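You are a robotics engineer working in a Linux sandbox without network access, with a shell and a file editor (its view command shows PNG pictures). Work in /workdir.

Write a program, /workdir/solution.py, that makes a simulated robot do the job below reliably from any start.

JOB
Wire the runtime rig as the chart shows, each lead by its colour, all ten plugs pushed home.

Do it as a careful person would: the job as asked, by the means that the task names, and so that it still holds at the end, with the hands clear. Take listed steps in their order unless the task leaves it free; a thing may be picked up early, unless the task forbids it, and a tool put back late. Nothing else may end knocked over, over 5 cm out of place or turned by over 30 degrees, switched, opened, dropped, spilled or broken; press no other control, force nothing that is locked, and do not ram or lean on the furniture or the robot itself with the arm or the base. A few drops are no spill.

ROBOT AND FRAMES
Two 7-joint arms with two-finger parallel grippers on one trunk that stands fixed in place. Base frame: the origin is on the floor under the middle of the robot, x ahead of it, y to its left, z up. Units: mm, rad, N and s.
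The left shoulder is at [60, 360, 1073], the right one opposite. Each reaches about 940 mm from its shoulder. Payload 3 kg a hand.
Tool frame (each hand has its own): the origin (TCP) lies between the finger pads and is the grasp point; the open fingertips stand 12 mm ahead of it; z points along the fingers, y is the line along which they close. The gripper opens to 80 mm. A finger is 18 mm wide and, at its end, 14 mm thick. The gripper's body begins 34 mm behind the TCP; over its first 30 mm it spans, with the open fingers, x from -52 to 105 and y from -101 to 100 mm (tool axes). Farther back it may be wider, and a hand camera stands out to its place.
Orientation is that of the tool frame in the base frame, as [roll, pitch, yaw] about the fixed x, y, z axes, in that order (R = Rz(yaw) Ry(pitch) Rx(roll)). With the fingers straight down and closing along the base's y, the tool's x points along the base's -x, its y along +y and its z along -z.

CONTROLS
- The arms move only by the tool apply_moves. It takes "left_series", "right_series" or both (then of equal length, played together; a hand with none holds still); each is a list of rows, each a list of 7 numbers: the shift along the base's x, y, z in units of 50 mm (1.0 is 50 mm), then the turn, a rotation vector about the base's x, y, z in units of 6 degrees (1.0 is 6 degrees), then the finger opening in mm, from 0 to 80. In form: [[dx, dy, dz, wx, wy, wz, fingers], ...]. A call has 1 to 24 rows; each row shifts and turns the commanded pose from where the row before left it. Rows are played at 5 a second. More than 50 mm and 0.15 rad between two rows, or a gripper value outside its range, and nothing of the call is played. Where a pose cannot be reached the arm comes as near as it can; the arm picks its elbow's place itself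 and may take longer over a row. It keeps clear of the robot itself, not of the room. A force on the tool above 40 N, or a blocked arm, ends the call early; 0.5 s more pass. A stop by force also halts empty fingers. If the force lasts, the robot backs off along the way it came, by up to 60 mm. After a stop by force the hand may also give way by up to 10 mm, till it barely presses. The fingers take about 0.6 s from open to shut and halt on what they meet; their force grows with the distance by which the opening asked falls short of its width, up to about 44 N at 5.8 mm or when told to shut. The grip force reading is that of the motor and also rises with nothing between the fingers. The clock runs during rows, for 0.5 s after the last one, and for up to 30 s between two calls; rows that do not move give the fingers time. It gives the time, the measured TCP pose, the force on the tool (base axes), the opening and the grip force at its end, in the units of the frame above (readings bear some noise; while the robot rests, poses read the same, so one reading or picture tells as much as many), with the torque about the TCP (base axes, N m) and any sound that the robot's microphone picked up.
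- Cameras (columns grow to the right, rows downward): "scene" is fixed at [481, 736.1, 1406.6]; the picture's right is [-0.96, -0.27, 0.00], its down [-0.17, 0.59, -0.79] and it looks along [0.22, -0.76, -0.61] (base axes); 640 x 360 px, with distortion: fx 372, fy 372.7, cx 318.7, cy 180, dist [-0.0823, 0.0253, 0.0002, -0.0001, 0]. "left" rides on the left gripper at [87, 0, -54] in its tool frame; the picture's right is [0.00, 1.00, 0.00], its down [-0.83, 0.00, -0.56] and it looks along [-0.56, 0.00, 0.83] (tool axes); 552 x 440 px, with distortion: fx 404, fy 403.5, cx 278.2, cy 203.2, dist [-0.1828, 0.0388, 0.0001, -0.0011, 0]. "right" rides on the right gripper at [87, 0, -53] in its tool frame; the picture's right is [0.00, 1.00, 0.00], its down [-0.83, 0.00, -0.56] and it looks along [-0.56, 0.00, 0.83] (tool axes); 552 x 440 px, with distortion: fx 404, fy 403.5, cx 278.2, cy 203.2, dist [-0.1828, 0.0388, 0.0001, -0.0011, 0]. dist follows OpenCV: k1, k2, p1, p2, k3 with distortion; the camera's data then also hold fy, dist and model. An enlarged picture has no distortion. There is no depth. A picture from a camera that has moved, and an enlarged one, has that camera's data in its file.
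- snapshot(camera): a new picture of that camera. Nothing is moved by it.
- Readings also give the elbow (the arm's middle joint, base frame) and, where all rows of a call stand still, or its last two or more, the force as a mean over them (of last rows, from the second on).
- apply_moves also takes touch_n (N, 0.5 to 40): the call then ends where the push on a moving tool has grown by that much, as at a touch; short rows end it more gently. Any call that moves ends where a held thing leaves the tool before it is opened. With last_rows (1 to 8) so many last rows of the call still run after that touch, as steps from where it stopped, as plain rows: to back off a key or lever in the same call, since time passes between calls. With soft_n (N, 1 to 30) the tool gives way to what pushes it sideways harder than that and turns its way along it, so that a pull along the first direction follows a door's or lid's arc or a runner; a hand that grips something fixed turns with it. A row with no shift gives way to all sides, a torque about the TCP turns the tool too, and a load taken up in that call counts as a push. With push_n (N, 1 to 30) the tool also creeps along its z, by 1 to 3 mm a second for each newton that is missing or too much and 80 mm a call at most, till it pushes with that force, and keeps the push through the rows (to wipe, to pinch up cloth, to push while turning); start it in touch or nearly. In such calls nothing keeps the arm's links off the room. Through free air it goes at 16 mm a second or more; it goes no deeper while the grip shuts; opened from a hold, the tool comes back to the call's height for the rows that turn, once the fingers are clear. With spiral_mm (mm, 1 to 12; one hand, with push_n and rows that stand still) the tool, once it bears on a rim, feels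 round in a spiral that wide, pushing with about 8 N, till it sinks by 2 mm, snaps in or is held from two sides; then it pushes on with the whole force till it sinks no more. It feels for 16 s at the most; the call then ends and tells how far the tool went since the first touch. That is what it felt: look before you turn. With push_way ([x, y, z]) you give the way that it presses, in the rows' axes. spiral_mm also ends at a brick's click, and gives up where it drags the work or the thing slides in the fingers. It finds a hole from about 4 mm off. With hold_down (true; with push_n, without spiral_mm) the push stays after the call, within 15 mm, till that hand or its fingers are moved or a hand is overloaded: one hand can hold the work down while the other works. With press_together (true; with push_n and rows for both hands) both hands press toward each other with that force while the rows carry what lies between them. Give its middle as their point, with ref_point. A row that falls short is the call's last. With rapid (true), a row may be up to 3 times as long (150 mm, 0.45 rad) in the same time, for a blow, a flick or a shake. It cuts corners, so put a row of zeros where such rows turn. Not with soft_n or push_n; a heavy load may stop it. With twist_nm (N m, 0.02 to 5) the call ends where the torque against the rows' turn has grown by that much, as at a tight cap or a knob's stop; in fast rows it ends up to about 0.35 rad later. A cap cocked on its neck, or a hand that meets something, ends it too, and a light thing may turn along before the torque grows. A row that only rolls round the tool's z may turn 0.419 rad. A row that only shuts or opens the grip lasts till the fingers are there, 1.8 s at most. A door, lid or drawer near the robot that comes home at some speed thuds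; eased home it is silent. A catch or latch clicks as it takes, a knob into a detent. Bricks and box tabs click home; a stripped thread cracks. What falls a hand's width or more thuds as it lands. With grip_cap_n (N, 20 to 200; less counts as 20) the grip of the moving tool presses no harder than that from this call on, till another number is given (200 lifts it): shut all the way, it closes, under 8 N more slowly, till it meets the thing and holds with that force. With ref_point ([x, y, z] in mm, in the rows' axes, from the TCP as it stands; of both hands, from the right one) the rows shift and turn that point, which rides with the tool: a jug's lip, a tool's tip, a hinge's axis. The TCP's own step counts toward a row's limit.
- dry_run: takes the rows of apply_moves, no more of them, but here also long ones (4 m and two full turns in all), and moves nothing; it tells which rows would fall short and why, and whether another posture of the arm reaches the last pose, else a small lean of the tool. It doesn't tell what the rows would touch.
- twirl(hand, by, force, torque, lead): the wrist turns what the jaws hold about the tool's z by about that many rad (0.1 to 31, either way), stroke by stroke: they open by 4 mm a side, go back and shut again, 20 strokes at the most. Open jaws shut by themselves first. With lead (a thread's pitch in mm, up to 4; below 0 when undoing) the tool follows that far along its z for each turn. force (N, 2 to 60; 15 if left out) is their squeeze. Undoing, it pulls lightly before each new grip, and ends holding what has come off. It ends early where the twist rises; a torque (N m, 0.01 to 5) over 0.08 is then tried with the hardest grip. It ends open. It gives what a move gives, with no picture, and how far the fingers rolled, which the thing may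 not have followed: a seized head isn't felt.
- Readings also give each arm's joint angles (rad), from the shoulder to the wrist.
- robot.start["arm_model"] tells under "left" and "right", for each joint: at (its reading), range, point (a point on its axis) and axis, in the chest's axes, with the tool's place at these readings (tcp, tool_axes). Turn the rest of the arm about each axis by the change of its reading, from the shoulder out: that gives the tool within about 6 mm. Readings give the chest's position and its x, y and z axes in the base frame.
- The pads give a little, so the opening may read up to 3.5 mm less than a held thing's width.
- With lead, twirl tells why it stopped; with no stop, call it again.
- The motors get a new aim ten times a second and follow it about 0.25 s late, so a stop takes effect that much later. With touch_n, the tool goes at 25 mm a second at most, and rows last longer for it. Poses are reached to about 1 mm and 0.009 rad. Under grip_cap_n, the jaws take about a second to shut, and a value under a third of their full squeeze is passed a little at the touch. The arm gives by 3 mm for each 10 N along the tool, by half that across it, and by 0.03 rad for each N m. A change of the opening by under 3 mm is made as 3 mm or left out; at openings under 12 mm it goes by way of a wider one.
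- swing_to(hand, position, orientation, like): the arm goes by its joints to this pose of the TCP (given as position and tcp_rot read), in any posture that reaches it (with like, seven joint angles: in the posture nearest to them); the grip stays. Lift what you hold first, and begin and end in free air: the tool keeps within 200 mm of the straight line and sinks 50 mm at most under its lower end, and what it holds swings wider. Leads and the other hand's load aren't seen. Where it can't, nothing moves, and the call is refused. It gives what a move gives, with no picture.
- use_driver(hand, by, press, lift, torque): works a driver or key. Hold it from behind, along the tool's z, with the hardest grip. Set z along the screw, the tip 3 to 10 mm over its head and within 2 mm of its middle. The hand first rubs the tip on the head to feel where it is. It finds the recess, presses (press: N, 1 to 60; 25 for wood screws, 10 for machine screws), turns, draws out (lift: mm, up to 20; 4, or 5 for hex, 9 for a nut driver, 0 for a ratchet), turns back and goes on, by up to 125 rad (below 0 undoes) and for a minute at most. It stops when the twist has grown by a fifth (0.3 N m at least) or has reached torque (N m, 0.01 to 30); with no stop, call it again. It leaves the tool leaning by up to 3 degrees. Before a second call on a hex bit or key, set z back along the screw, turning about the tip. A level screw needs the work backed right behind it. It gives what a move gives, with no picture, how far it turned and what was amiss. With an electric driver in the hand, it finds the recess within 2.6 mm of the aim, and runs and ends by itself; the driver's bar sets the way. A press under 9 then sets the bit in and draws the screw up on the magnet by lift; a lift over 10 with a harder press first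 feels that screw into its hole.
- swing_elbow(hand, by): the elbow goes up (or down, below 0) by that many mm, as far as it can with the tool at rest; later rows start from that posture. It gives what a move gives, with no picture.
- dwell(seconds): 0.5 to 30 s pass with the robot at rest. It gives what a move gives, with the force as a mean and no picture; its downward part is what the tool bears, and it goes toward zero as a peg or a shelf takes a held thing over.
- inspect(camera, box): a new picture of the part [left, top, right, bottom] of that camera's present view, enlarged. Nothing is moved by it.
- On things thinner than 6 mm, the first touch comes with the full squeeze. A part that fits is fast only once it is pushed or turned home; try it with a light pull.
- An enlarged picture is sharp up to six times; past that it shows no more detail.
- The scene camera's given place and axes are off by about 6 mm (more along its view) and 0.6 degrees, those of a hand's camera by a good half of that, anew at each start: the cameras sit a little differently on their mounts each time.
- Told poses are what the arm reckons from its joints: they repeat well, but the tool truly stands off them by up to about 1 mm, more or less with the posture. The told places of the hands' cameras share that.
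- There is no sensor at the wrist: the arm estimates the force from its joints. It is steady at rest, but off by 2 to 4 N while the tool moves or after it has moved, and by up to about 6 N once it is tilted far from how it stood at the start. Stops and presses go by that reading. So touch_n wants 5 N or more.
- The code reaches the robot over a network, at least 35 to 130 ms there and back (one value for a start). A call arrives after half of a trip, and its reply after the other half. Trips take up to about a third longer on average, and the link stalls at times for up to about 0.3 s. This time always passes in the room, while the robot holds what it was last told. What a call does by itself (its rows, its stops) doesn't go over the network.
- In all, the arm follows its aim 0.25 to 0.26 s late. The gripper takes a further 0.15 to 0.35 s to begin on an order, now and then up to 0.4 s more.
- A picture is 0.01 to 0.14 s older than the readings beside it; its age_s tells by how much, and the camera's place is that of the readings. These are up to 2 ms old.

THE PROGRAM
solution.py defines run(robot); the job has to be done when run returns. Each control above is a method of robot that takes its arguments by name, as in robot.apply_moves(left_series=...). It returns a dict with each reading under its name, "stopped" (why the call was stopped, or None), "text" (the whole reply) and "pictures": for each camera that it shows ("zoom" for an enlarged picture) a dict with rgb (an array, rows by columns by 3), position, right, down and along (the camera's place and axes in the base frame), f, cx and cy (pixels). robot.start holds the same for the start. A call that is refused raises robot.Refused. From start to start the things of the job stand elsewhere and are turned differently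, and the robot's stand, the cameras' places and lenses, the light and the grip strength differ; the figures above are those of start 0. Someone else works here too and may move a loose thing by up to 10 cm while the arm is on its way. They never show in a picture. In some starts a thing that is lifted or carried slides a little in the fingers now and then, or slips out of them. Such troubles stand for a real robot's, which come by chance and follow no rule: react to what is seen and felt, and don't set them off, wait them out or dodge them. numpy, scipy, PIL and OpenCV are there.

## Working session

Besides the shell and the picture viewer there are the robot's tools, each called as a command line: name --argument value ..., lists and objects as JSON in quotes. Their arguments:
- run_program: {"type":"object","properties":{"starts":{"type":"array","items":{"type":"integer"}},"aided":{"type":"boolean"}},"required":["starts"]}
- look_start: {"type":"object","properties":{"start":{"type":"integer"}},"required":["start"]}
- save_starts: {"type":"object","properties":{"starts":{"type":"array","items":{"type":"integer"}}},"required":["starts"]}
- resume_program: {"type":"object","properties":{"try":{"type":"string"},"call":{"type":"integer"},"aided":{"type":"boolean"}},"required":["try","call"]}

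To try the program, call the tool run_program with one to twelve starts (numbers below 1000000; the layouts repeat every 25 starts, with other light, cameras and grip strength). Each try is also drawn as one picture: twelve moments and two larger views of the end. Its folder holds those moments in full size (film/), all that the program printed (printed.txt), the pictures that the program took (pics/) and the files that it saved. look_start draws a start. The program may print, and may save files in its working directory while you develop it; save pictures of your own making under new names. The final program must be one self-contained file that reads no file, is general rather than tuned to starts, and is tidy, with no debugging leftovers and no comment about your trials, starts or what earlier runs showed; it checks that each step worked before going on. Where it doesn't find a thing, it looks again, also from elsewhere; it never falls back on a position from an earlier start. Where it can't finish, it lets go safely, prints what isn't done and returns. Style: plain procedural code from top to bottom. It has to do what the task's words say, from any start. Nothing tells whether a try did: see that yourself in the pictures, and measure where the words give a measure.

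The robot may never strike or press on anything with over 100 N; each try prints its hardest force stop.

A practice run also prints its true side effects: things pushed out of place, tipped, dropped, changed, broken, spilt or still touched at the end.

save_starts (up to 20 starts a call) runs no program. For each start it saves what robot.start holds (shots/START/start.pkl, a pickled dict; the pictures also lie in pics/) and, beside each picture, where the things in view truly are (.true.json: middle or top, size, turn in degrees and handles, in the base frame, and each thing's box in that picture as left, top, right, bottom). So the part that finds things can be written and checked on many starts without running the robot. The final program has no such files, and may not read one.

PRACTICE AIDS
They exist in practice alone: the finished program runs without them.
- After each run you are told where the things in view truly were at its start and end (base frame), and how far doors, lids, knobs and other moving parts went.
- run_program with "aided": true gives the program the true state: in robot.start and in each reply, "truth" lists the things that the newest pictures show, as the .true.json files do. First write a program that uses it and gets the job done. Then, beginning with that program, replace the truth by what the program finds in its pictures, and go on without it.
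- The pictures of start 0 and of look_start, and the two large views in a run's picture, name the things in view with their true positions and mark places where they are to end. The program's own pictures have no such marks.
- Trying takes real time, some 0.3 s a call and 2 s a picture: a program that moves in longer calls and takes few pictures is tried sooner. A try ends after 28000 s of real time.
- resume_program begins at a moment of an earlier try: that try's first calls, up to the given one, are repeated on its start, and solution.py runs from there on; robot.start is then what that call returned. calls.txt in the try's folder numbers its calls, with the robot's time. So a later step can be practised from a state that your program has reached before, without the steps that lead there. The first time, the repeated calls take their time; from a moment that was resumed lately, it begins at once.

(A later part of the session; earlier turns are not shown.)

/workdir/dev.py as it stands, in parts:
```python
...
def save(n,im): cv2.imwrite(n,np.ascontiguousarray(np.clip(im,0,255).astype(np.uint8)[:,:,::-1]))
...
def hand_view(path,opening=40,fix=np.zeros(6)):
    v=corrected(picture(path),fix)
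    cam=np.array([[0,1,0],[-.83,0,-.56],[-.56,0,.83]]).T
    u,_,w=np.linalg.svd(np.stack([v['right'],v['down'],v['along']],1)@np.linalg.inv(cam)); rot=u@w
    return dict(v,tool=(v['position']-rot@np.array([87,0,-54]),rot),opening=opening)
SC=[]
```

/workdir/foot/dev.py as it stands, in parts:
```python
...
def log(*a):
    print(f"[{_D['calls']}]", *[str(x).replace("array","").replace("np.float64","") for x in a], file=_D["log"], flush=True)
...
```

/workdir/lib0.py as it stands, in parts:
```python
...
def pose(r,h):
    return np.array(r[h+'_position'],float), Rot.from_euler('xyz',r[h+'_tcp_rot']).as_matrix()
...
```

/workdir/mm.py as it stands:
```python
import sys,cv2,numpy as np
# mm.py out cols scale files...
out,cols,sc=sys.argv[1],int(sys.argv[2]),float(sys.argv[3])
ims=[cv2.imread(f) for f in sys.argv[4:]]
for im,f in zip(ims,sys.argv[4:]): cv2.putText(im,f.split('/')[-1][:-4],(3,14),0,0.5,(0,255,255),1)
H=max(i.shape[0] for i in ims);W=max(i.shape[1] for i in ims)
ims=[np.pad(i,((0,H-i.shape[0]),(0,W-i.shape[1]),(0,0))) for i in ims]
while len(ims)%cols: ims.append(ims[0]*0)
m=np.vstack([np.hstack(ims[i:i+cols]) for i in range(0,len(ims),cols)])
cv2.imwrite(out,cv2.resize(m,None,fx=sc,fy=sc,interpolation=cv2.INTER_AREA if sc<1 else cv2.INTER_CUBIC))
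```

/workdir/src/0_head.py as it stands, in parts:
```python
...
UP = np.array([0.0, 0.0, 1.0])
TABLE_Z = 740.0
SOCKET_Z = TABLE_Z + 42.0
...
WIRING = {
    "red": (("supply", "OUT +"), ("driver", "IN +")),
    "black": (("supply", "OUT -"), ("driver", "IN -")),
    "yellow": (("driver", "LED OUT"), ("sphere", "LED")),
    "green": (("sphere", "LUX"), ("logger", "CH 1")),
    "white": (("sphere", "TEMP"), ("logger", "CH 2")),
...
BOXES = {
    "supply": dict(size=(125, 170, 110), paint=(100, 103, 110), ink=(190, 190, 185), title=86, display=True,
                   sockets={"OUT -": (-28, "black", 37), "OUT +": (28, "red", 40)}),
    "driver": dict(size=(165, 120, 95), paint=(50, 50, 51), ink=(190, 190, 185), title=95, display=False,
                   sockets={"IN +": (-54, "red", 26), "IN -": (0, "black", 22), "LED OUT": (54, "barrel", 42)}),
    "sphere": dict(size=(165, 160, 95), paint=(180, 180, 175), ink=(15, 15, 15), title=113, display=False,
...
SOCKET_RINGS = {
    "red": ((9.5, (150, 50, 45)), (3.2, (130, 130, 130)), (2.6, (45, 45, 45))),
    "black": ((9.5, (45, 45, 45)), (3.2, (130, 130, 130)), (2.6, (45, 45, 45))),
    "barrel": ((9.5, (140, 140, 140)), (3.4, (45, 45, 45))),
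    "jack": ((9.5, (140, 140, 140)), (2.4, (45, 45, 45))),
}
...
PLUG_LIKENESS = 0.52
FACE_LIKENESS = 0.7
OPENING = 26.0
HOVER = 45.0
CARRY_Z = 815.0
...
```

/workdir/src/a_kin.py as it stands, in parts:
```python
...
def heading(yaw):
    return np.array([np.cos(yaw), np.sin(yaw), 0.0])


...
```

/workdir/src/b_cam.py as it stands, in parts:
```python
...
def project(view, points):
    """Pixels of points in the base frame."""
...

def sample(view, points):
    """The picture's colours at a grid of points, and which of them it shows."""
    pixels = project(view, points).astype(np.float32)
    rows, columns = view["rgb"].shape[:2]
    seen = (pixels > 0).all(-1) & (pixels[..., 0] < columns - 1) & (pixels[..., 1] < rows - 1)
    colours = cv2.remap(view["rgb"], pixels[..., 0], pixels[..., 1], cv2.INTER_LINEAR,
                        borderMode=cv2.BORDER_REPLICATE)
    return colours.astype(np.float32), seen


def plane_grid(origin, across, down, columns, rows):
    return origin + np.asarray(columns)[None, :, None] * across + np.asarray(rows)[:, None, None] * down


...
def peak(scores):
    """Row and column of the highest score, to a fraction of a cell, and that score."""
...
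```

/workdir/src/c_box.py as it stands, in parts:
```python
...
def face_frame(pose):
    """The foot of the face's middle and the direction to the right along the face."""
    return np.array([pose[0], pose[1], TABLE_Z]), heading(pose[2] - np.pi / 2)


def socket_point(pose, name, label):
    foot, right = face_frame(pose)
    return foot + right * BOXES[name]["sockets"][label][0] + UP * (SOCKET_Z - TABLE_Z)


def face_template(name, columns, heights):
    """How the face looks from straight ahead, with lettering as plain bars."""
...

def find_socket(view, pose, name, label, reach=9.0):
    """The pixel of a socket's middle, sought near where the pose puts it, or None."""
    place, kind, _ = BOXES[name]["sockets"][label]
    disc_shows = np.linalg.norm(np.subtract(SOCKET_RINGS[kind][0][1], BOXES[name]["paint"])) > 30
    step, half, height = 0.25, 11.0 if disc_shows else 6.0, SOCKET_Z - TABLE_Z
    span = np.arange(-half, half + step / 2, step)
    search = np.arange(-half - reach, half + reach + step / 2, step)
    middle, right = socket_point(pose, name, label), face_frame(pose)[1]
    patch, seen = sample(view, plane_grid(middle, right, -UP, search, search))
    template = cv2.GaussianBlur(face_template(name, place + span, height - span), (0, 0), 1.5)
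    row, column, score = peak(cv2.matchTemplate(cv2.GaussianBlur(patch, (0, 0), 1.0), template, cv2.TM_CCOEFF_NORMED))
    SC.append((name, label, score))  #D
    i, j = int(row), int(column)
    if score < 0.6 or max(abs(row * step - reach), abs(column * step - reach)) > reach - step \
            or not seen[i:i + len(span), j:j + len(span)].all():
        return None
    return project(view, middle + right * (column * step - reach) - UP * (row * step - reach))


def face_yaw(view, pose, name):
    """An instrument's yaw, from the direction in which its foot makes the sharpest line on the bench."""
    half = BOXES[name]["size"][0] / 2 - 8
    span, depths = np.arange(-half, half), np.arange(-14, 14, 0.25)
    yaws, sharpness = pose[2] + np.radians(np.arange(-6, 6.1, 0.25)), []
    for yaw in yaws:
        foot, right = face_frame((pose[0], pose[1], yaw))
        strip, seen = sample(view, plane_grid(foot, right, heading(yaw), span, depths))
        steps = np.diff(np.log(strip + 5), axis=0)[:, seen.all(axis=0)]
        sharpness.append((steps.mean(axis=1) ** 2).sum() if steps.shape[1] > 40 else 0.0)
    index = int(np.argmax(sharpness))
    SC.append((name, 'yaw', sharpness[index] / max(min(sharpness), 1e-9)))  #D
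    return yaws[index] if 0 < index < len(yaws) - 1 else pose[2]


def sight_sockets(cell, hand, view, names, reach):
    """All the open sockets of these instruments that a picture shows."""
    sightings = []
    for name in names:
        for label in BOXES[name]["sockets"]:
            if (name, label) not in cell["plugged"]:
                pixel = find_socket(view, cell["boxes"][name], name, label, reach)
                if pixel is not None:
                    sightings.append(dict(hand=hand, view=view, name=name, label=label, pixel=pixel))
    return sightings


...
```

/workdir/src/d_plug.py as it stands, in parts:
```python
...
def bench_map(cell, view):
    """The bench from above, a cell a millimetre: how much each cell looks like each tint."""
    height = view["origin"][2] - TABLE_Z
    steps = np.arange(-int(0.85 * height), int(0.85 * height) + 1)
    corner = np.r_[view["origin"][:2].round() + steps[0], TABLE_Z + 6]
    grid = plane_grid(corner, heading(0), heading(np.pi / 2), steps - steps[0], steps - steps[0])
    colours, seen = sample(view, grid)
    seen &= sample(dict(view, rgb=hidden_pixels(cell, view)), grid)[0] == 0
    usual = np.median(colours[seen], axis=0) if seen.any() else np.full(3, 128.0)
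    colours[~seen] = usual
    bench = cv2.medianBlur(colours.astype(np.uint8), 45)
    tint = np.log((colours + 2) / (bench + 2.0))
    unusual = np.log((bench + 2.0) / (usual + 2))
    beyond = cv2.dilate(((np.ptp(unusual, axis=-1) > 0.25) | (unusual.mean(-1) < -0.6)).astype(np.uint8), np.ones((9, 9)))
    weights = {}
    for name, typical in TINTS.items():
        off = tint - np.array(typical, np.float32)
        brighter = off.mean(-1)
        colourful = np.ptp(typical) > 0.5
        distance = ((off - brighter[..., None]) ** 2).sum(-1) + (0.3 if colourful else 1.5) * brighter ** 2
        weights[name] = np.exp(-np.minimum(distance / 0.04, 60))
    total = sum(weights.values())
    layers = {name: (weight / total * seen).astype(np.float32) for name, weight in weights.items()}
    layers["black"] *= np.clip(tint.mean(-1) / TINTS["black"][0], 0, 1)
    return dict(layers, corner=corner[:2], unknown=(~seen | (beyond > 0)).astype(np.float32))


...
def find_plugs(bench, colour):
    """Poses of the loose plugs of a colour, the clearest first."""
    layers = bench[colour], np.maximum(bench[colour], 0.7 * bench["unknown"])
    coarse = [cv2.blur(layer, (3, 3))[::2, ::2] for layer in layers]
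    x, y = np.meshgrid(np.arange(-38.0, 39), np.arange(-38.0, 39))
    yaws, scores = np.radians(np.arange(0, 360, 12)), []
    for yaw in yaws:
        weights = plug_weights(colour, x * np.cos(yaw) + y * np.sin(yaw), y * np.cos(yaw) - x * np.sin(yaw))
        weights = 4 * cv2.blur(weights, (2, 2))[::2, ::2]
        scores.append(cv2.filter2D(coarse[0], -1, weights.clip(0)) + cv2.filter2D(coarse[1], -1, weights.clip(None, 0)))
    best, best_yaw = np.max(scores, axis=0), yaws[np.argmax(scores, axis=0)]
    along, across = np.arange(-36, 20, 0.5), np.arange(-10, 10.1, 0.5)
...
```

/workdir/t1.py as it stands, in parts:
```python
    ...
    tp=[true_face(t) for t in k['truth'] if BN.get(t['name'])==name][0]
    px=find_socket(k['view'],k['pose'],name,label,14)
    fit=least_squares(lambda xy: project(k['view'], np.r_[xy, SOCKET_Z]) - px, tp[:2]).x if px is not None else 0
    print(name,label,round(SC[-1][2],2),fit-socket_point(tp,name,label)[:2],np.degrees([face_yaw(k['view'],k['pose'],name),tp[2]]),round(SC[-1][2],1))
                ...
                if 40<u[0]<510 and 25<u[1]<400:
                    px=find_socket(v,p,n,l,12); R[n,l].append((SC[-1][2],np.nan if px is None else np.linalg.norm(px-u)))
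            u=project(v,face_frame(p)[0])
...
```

```bash
cd /workdir && python3 - <<'EOF'
p='src/c_box.py'; s=open(p).read()
a=s.index('def find_socket('); b=s.index('def face_yaw(')
s=s[:a]+'''def find_socket(view, pose, name, label, reach):
    """A socket's middle, sought within reach of where the pose puts it, or None."""
    place, kind, _ = BOXES[name]["sockets"][label]
    disc_shows = np.linalg.norm(np.subtract(SOCKET_RINGS[kind][0][1], BOXES[name]["paint"])) > 30
    step, half, rise = 0.25, 11.0 if disc_shows else 6.0, 5.0
    span, columns, rows = [np.arange(-half - more, half + more + step / 2, step) for more in (0, reach, rise)]
    template = cv2.GaussianBlur(face_template(name, place + span, SOCKET_Z - TABLE_Z - span), (0, 0), 1.5)
    right = face_frame(pose)[1]
    best, point = SOCKET_LIKENESS, None
    for depth in np.arange(-reach, reach + 0.1, 3.0):
        middle = socket_point(pose, name, label) + heading(pose[2]) * depth
        patch, seen = sample(view, plane_grid(middle, right, -UP, columns, rows))
        scores = cv2.matchTemplate(cv2.GaussianBlur(patch, (0, 0), 1.0), template, cv2.TM_CCOEFF_NORMED)
        row, column, score = peak(scores)
        i, j = int(row), int(column)
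        if score > best and 0 < i < scores.shape[0] - 1 and 0 < j < scores.shape[1] - 1 \\
                and seen[i:i + len(span), j:j + len(span)].all():
            ray = middle + right * (column * step - reach) - UP * (row * step - rise) - view["origin"]
            best, point = score, view["origin"] + ray * (SOCKET_Z - view["origin"][2]) / ray[2]
    SC.append((name, label, best))  #D
    return point


'''+s[b:]
s=s.replace('''                pixel = find_socket(view, cell["boxes"][name], name, label, reach)
                if pixel is not None:
                    sightings.append(dict(hand=hand, view=view, name=name, label=label, pixel=pixel))''','''                point = find_socket(view, cell["boxes"][name], name, label, reach)
                if point is not None:
                    sightings.append(dict(hand=hand, view=view, name=name, label=label, pixel=project(view, point)))''')
open(p,'w').write(s)
p='src/0_head.py'; s=open(p).read()
s=s.replace('FACE_LIKENESS = 0.7\n','FACE_LIKENESS = 0.7\nSOCKET_LIKENESS = 0.65\n').replace("(3.2, (130, 130, 130)), (2.6,","(3.15, (130, 130, 130)), (2.55,")
open(p,'w').write(s)
s=open('t1.py').read()
s=s.replace("fit=least_squares(lambda xy: project(k['view'], np.r_[xy, SOCKET_Z]) - px, tp[:2]).x if px is not None else 0","fit=px[:2]").replace("np.linalg.norm(px-u)","np.linalg.norm(project(v,px)-u)").replace("n,l,12)","n,l,18)").replace("name,label,14","name,label,18")
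open('t1.py','w').write(s)
EOF
time python3 t1.py | cut -c1-70 | head -20
```

```text
driver IN + 0.96 [ 0.06 -0.87] [0.55 0.  ] 6.4
driver IN - 0.96 [-0.4  -0.43] [-1.65 -2.  ] 4.8
driver IN - 0.96 [-0.15 -0.56] [-1.65 -2.  ] 5.1
driver IN - 0.95 [-0.36 -0.54] [-1.65 -2.  ] 5.0
driver IN - 0.95 [-0.58 -0.53] [-1.65 -2.  ] 4.8
sphere LED 0.97 [-0.37 -0.43] [0.17 0.  ] 9.1
driver LED OUT 0.95 [ 0.36 -0.66] [-1.9 -2. ] 3.2
logger CH 2 0.94 [-0.3  -0.11] [0.19 0.  ] 2.5
sphere TEMP 0.96 [-0.58 -0.25] [0.23 0.  ] 8.6
sphere LUX 0.96 [-0.59 -0.3 ] [0.19 0.  ] 7.1
('driver', 'IN +') 43 [0.87 0.89 0.94] 0 11.8
('driver', 'IN -') 31 [0.65 0.67 0.8 ] 3 10.9
('driver', 'LED OUT') 44 [0.91 0.95 0.96] 0 11.7
('supply', 'OUT -') 35 [0.93 0.94 0.96] 0 11.2
('supply', 'OUT +') 36 [0.88 0.9  0.93] 0 11.3
('sphere', 'LED') 41 [0.93 0.95 0.97] 0 11.6
('sphere', 'LUX') 29 [0.9  0.93 0.95] 0 9.2
('sphere', 'TEMP') 35 [0.91 0.93 0.95] 0 9.5
('logger', 'CH 1') 38 [0.88 0.92 0.94] 0 9.7
('logger', 'CH 2') 31 [0.88 0.92 0.94] 0 9.4
real	2m10.854s
user	2m8.844s
sys	0m2.187s
```

```bash
cd /workdir && python3 - <<'EOF'
p='src/c_box.py'; s=open(p).read()
s=s.replace('''        for label in BOXES[name]["sockets"]:
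            if (name, label) not in cell["plugged"]:
''','''        for label in BOXES[name]["sockets"]:
            if (name, label) not in cell["plugged"] and shows(view, socket_point(cell["boxes"][name], name, label)):
''')
open(p,'w').write(s)
p='src/b_cam.py'; s=open(p).read()
s=s.replace('''def sample(''','''def shows(view, point):
    pixel = project(view, point)
    return bool((pixel > 0).all() and (pixel < view["rgb"].shape[1::-1]).all())


def sample(''')
open(p,'w').write(s)
p='src/d_plug.py'; s=open(p).read()
s=s.replace('''    bench = cv2.medianBlur(colours.astype(np.uint8), 45)
    tint = np.log((colours + 2) / (bench + 2.0))
    unusual = np.log((bench + 2.0) / (usual + 2))
''','''    near, wide = [cv2.medianBlur(colours.astype(np.uint8), size) + 2.0 for size in (45, 91)]
    tint = np.log((colours + 2) / np.where(near.mean(-1, keepdims=True) > 0.8 * wide.mean(-1, keepdims=True), near, 0.8 * wide))
    unusual = np.log(wide / (usual + 2))
''')
s=s.replace('''    layers = bench[colour], np.maximum(bench[colour], 0.7 * bench["unknown"])
''','''    others = sum(bench[name] for name in WIRING if name not in (colour, "black"))
    cables = cv2.morphologyEx(others, cv2.MORPH_TOPHAT, cv2.getStructuringElement(cv2.MORPH_ELLIPSE, (9, 9)))
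    layers = bench[colour] + 0.7 * cables, np.maximum(bench[colour], 0.7 * bench["unknown"])
''')
open(p,'w').write(s)
EOF
cat t_plug.py | head -40
cat > t2.py <<'EOF'
from dev import *
cell=dict(boxes={'supply':np.array([731.5,284.5,.1]),'driver':np.array([734,115,-.03]),'sphere':np.array([740,-67,0])},plugged={('driver','IN +'):1})
ims=[]
for n,c,o in [('066','red',40),('080','black',26),('083','black',26),('085','black',26),('122','black',26),('124','black',26),('127','black',26)]:
    v=hand_view(f'runs/011_start5/pics/{n}_left',o)
    b=bench_map(cell,v)
    print(n,[(p['pose'],round(p['likeness'],2)) for p in find_plugs(b,c)])
    i,j=(np.array([620,150])-b['corner']).astype(int)
    if c=='black': ims.append(cv2.getRectSubPix((np.dstack([b['red']+b['black'],b['black']+.3*b['shadow'],b['black']+.5*b['unknown']])*255).clip(0,255).astype(np.uint8),(160,160),(float(i),float(j))))
save('tmp/a.png',cv2.resize(np.vstack([np.hstack(ims[:3]),np.hstack(ims[3:])]),None,fx=2.5,fy=2.5))
EOF
python3 t2.py
```

```text
from dev import *
import dev,collections; dev.PLUG_LIKENESS=0.4
C=pickle.load(open('tmp/cells.pkl','rb')); E=collections.defaultdict(list);F=collections.defaultdict(list);ims=[]
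for n,D in surveys():
    if n.split('start')[1] in ('3','7'): continue
    cell=C[n]; T={(t['name'],tuple(t['centre'])):t for d in D for t in d['truth'] if t['name'].endswith('plug')}.values()
    for k,d in enumerate(D[2:]):
        v=dict(corrected(d['pic'],cell['fix'][d['hand']]),tool=d['pose'],opening=80)
        t0=time.time(); b=bench_map(cell,v); t1=time.time()
        im=np.stack([b['red']+b['yellow']+b['white'],b['green']+b['yellow']+b['white'],b['white']+b['black']],-1)*200+50*(1-b['unknown'][...,None])
        ims.append(im.transpose(1,0,2)[::-1,::-1][:400,:480])
        for c in PLUGS:
            P=find_plugs(b,c); tr=[]
            for t in T:
                if t['name']==c+' plug':
                    y=np.radians(t['yaw']+90); tr.append(np.r_[np.array(t['centre'][:2])+heading(y)[:2]*(6-PLUGS[c][2]/2),y])
            for p in P:
                e=min((p['pose']-q for q in tr),key=lambda e:np.hypot(*e[:2]),default=np.full(3,99.)); e[2]=np.degrees(wrap(e[2]))
                if np.hypot(*e[:2])>7 or abs(e[2])>8: F[c].append((round(float(p['likeness']),2),n[9:],k,p['pose'].round(1).tolist()))
                else: E[c].append(np.r_[e,p['likeness']])
for c in PLUGS: a=np.array(E[c]); print(c,len(a),a.mean(0),a.std(0),np.sort(a[:,3])[:8],'\n   false',sorted(F[c])[::-1][:4])
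print(t1-t0,time.time()-t1)
066 [(array([644.76, 321.11,   0.82]), np.float64(0.89))]
080 [(array([636.88,  99.06,  -0.2 ]), np.float64(0.78)), (array([650.93, 164.02,  -0.19]), np.float64(0.75)), (array([453.09, -52.41,  -2.1 ]), np.float64(0.59))]
083 [(array([650.01, 163.02,  -0.21]), np.float64(0.74)), (array([629.02, 165.89,  -3.12]), np.float64(0.52))]
085 [(array([635.23,  99.63,  -0.19]), np.float64(0.76))]
122 [(array([654.58, 164.62,  -0.02]), np.float64(0.71)), (array([661.95, 111.94,   0.08]), np.float64(0.68))]
124 []
127 [(array([660.61, 112.71,   0.09]), np.float64(0.76)), (array([652.04, 166.07,  -0.01]), np.float64(0.65))]
```

```bash
cd /workdir && ls runs/011_start5/pics/*.png | tail -16 | xargs -n1 basename | tr '\n' ' '; F=$(ls runs/011_start5/pics/*.png | tail -13); python3 mm.py tmp/a.png 3 1.0 $(echo "$F" | sed -n '1p;2p;3p;11p;12p;13p')
```

```text
245_right.png 246_zoom.png 260_right.png 263_right.png 271_right.png 272_zoom.png 288_right.png 291_right.png 297_right.png 301_right.png 307_right.png 310_right.png 317_right.png 320_right.png 329_right.png 330_zoom.png 
```

View /workdir/tmp/a.png

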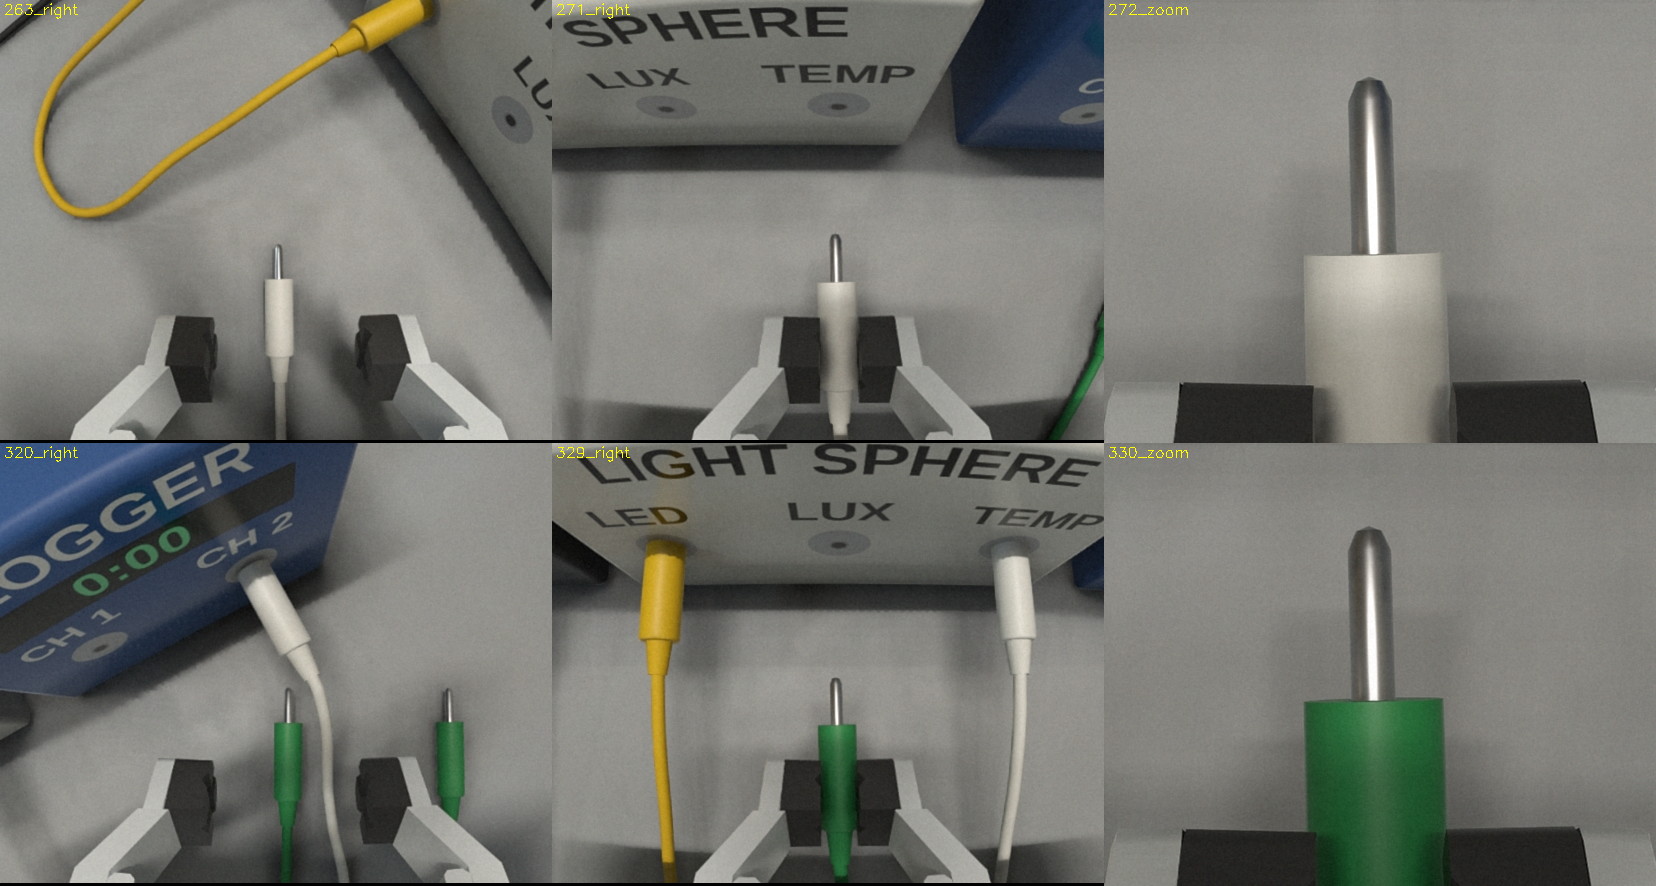

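```bash
cd /workdir && sed -n '50,64p' runs/011_start5/calls.txt | cut -c1-150; cat > solution.py <<'EOF'
import numpy as np
def run(robot):
    p0=np.array(robot.start["left_position"]); print(p0, robot.start["left_force"])
    for i in range(16):
        r=robot.apply_moves(left_series=[[-0.04,0,0,0,0,0,0]])
        print(np.round(np.array(r["left_position"])-p0,1), r["left_force"], [l for l in r["text"].split("\n") if "heard" in l], r["stopped"])
EOF
```

```text
50 97.6 s snapshot
51 102.5 s apply_moves
52 104.5 s swing_to
53 104.6 s snapshot
54 107.7 s swing_to
55 107.8 s snapshot
56 111.6 s apply_moves
57 114.0 s swing_to
58 114.0 s snapshot
59 117.1 s swing_to
60 117.2 s snapshot
61 121.2 s apply_moves
62 123.5 s swing_to
63 123.6 s snapshot
64 126.4 s swing_to
```

resume_program --try "011_start5" --call 46

```text
start 5: the program ran to its end; ended at 105 s after 16 calls; force stops 0; side effects: rig red lead b is still touched; picture: runs/012_start5/film.png
truly, at the start (base frame, mm): black lead middle [546.0, 151.0, 743.0]; black plug middle [649.0, 163.0, 746.0], turned -102.0 degrees; black plug middle [636.0, 99.0, 746.0], turned -102.0 degrees; red lead middle [540.0, 340.0, 743.0]; red plug middle [644.0, 333.0, 746.0], turned -113.0 degrees; red plug middle [619.0, 272.0, 746.0], turned -113.0 degrees; yellow lead middle [522.0, 0.0, 743.0]; yellow plug middle [606.0, 56.0, 746.0], turned -75.0 degrees; yellow plug middle [622.0, -8.0, 746.0], turned -75.0 degrees; green lead middle [577.0, -222.0, 743.0]; green plug middle [678.0, -240.0, 746.0], turned -119.0 degrees; green plug middle [645.0, -298.0, 746.0], turned -119.0 degrees; white lead middle [546.0, -131.0, 743.0]; white plug middle [632.0, -76.0, 746.0], turned -76.0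 degrees; white plug middle [648.0, -140.0, 746.0], turned -76.0 degrees; runtime logger middle [800.0, -232.0, 795.0], turned -90.0 degrees
truly, at the end (base frame, mm): black lead middle [546.0, 151.0, 743.0]; black plug middle [649.0, 163.0, 746.0], turned -102.0 degrees; black plug middle [636.0, 99.0, 746.0], turned -102.0 degrees; red lead middle [585.0, 212.0, 753.0]; red plug middle [645.0, 323.0, 746.0], turned -43.0 degrees; red plug middle [694.0, 168.0, 781.0], turned -90.0 degrees; yellow lead middle [522.0, 0.0, 743.0]; yellow plug middle [606.0, 56.0, 746.0], turned -75.0 degrees; yellow plug middle [622.0, -8.0, 746.0], turned -75.0 degrees; green lead middle [577.0, -222.0, 743.0]; green plug middle [678.0, -240.0, 746.0], turned -119.0 degrees; green plug middle [645.0, -298.0, 746.0], turned -119.0 degrees; white lead middle [546.0, -131.0, 743.0]; white plug middle [632.0, -76.0, 746.0], turned -76.0 degrees; white plug middle [648.0, -140.0, 746.0], turned -76.0 degrees; driver box middle [791.0, 114.0, 788.0], turned -90.0 degrees
[714.3 169.1 790.9] [-10.6, 1.9, 3.1]
[ 1.1  0.  -0.2] [-8.4, 3.8, 2.9] [] None
[ 1.1  0.1 -0.3] [-2.3, 2.2, 2.2] [] None
[ 1.   0.1 -0.3] [4.4, 0.4, 1.2] [] None
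[ 0.3  0.1 -0.1] [8.0, 1.8, 1.5] [] None
[-1.5 -0.1  0. ] [8.5, 0.4, -1.2] [] None
[-3.7 -0.1 -0.2] [11.7, -1.2, 1.3] [] None
[-4.3 -0.3 -0.2] [11.8, -3.0, -0.4] [] None
[-9.8 -0.3 -0.5] [3.9, 0.2, 3.2] [] None
[-11.5  -0.2  -0.2] [4.3, 2.5, 3.5] [] None
[-14.4  -0.4  -0.4] [2.6, 0.8, 2.3] ['heard: pop'] None
[-17.2  -1.3  -0.8] [-0.1, 1.9, 0.0] [] None
[-19.3  -0.6  -0.9] [2.0, 1.7, 1.7] [] None
[-21.1  -1.3  -1. ] [0.7, -0.8, -2.3] [] None
[-23.2  -0.8  -0.9] [1.1, 0.9, 0.7] [] None
[-25.2  -0.5  -1. ] [4.2, 0.2, 1.8] [] None
[-27.6  -0.8  -1.1] [1.6, 0.1, 1.0] [] None
```

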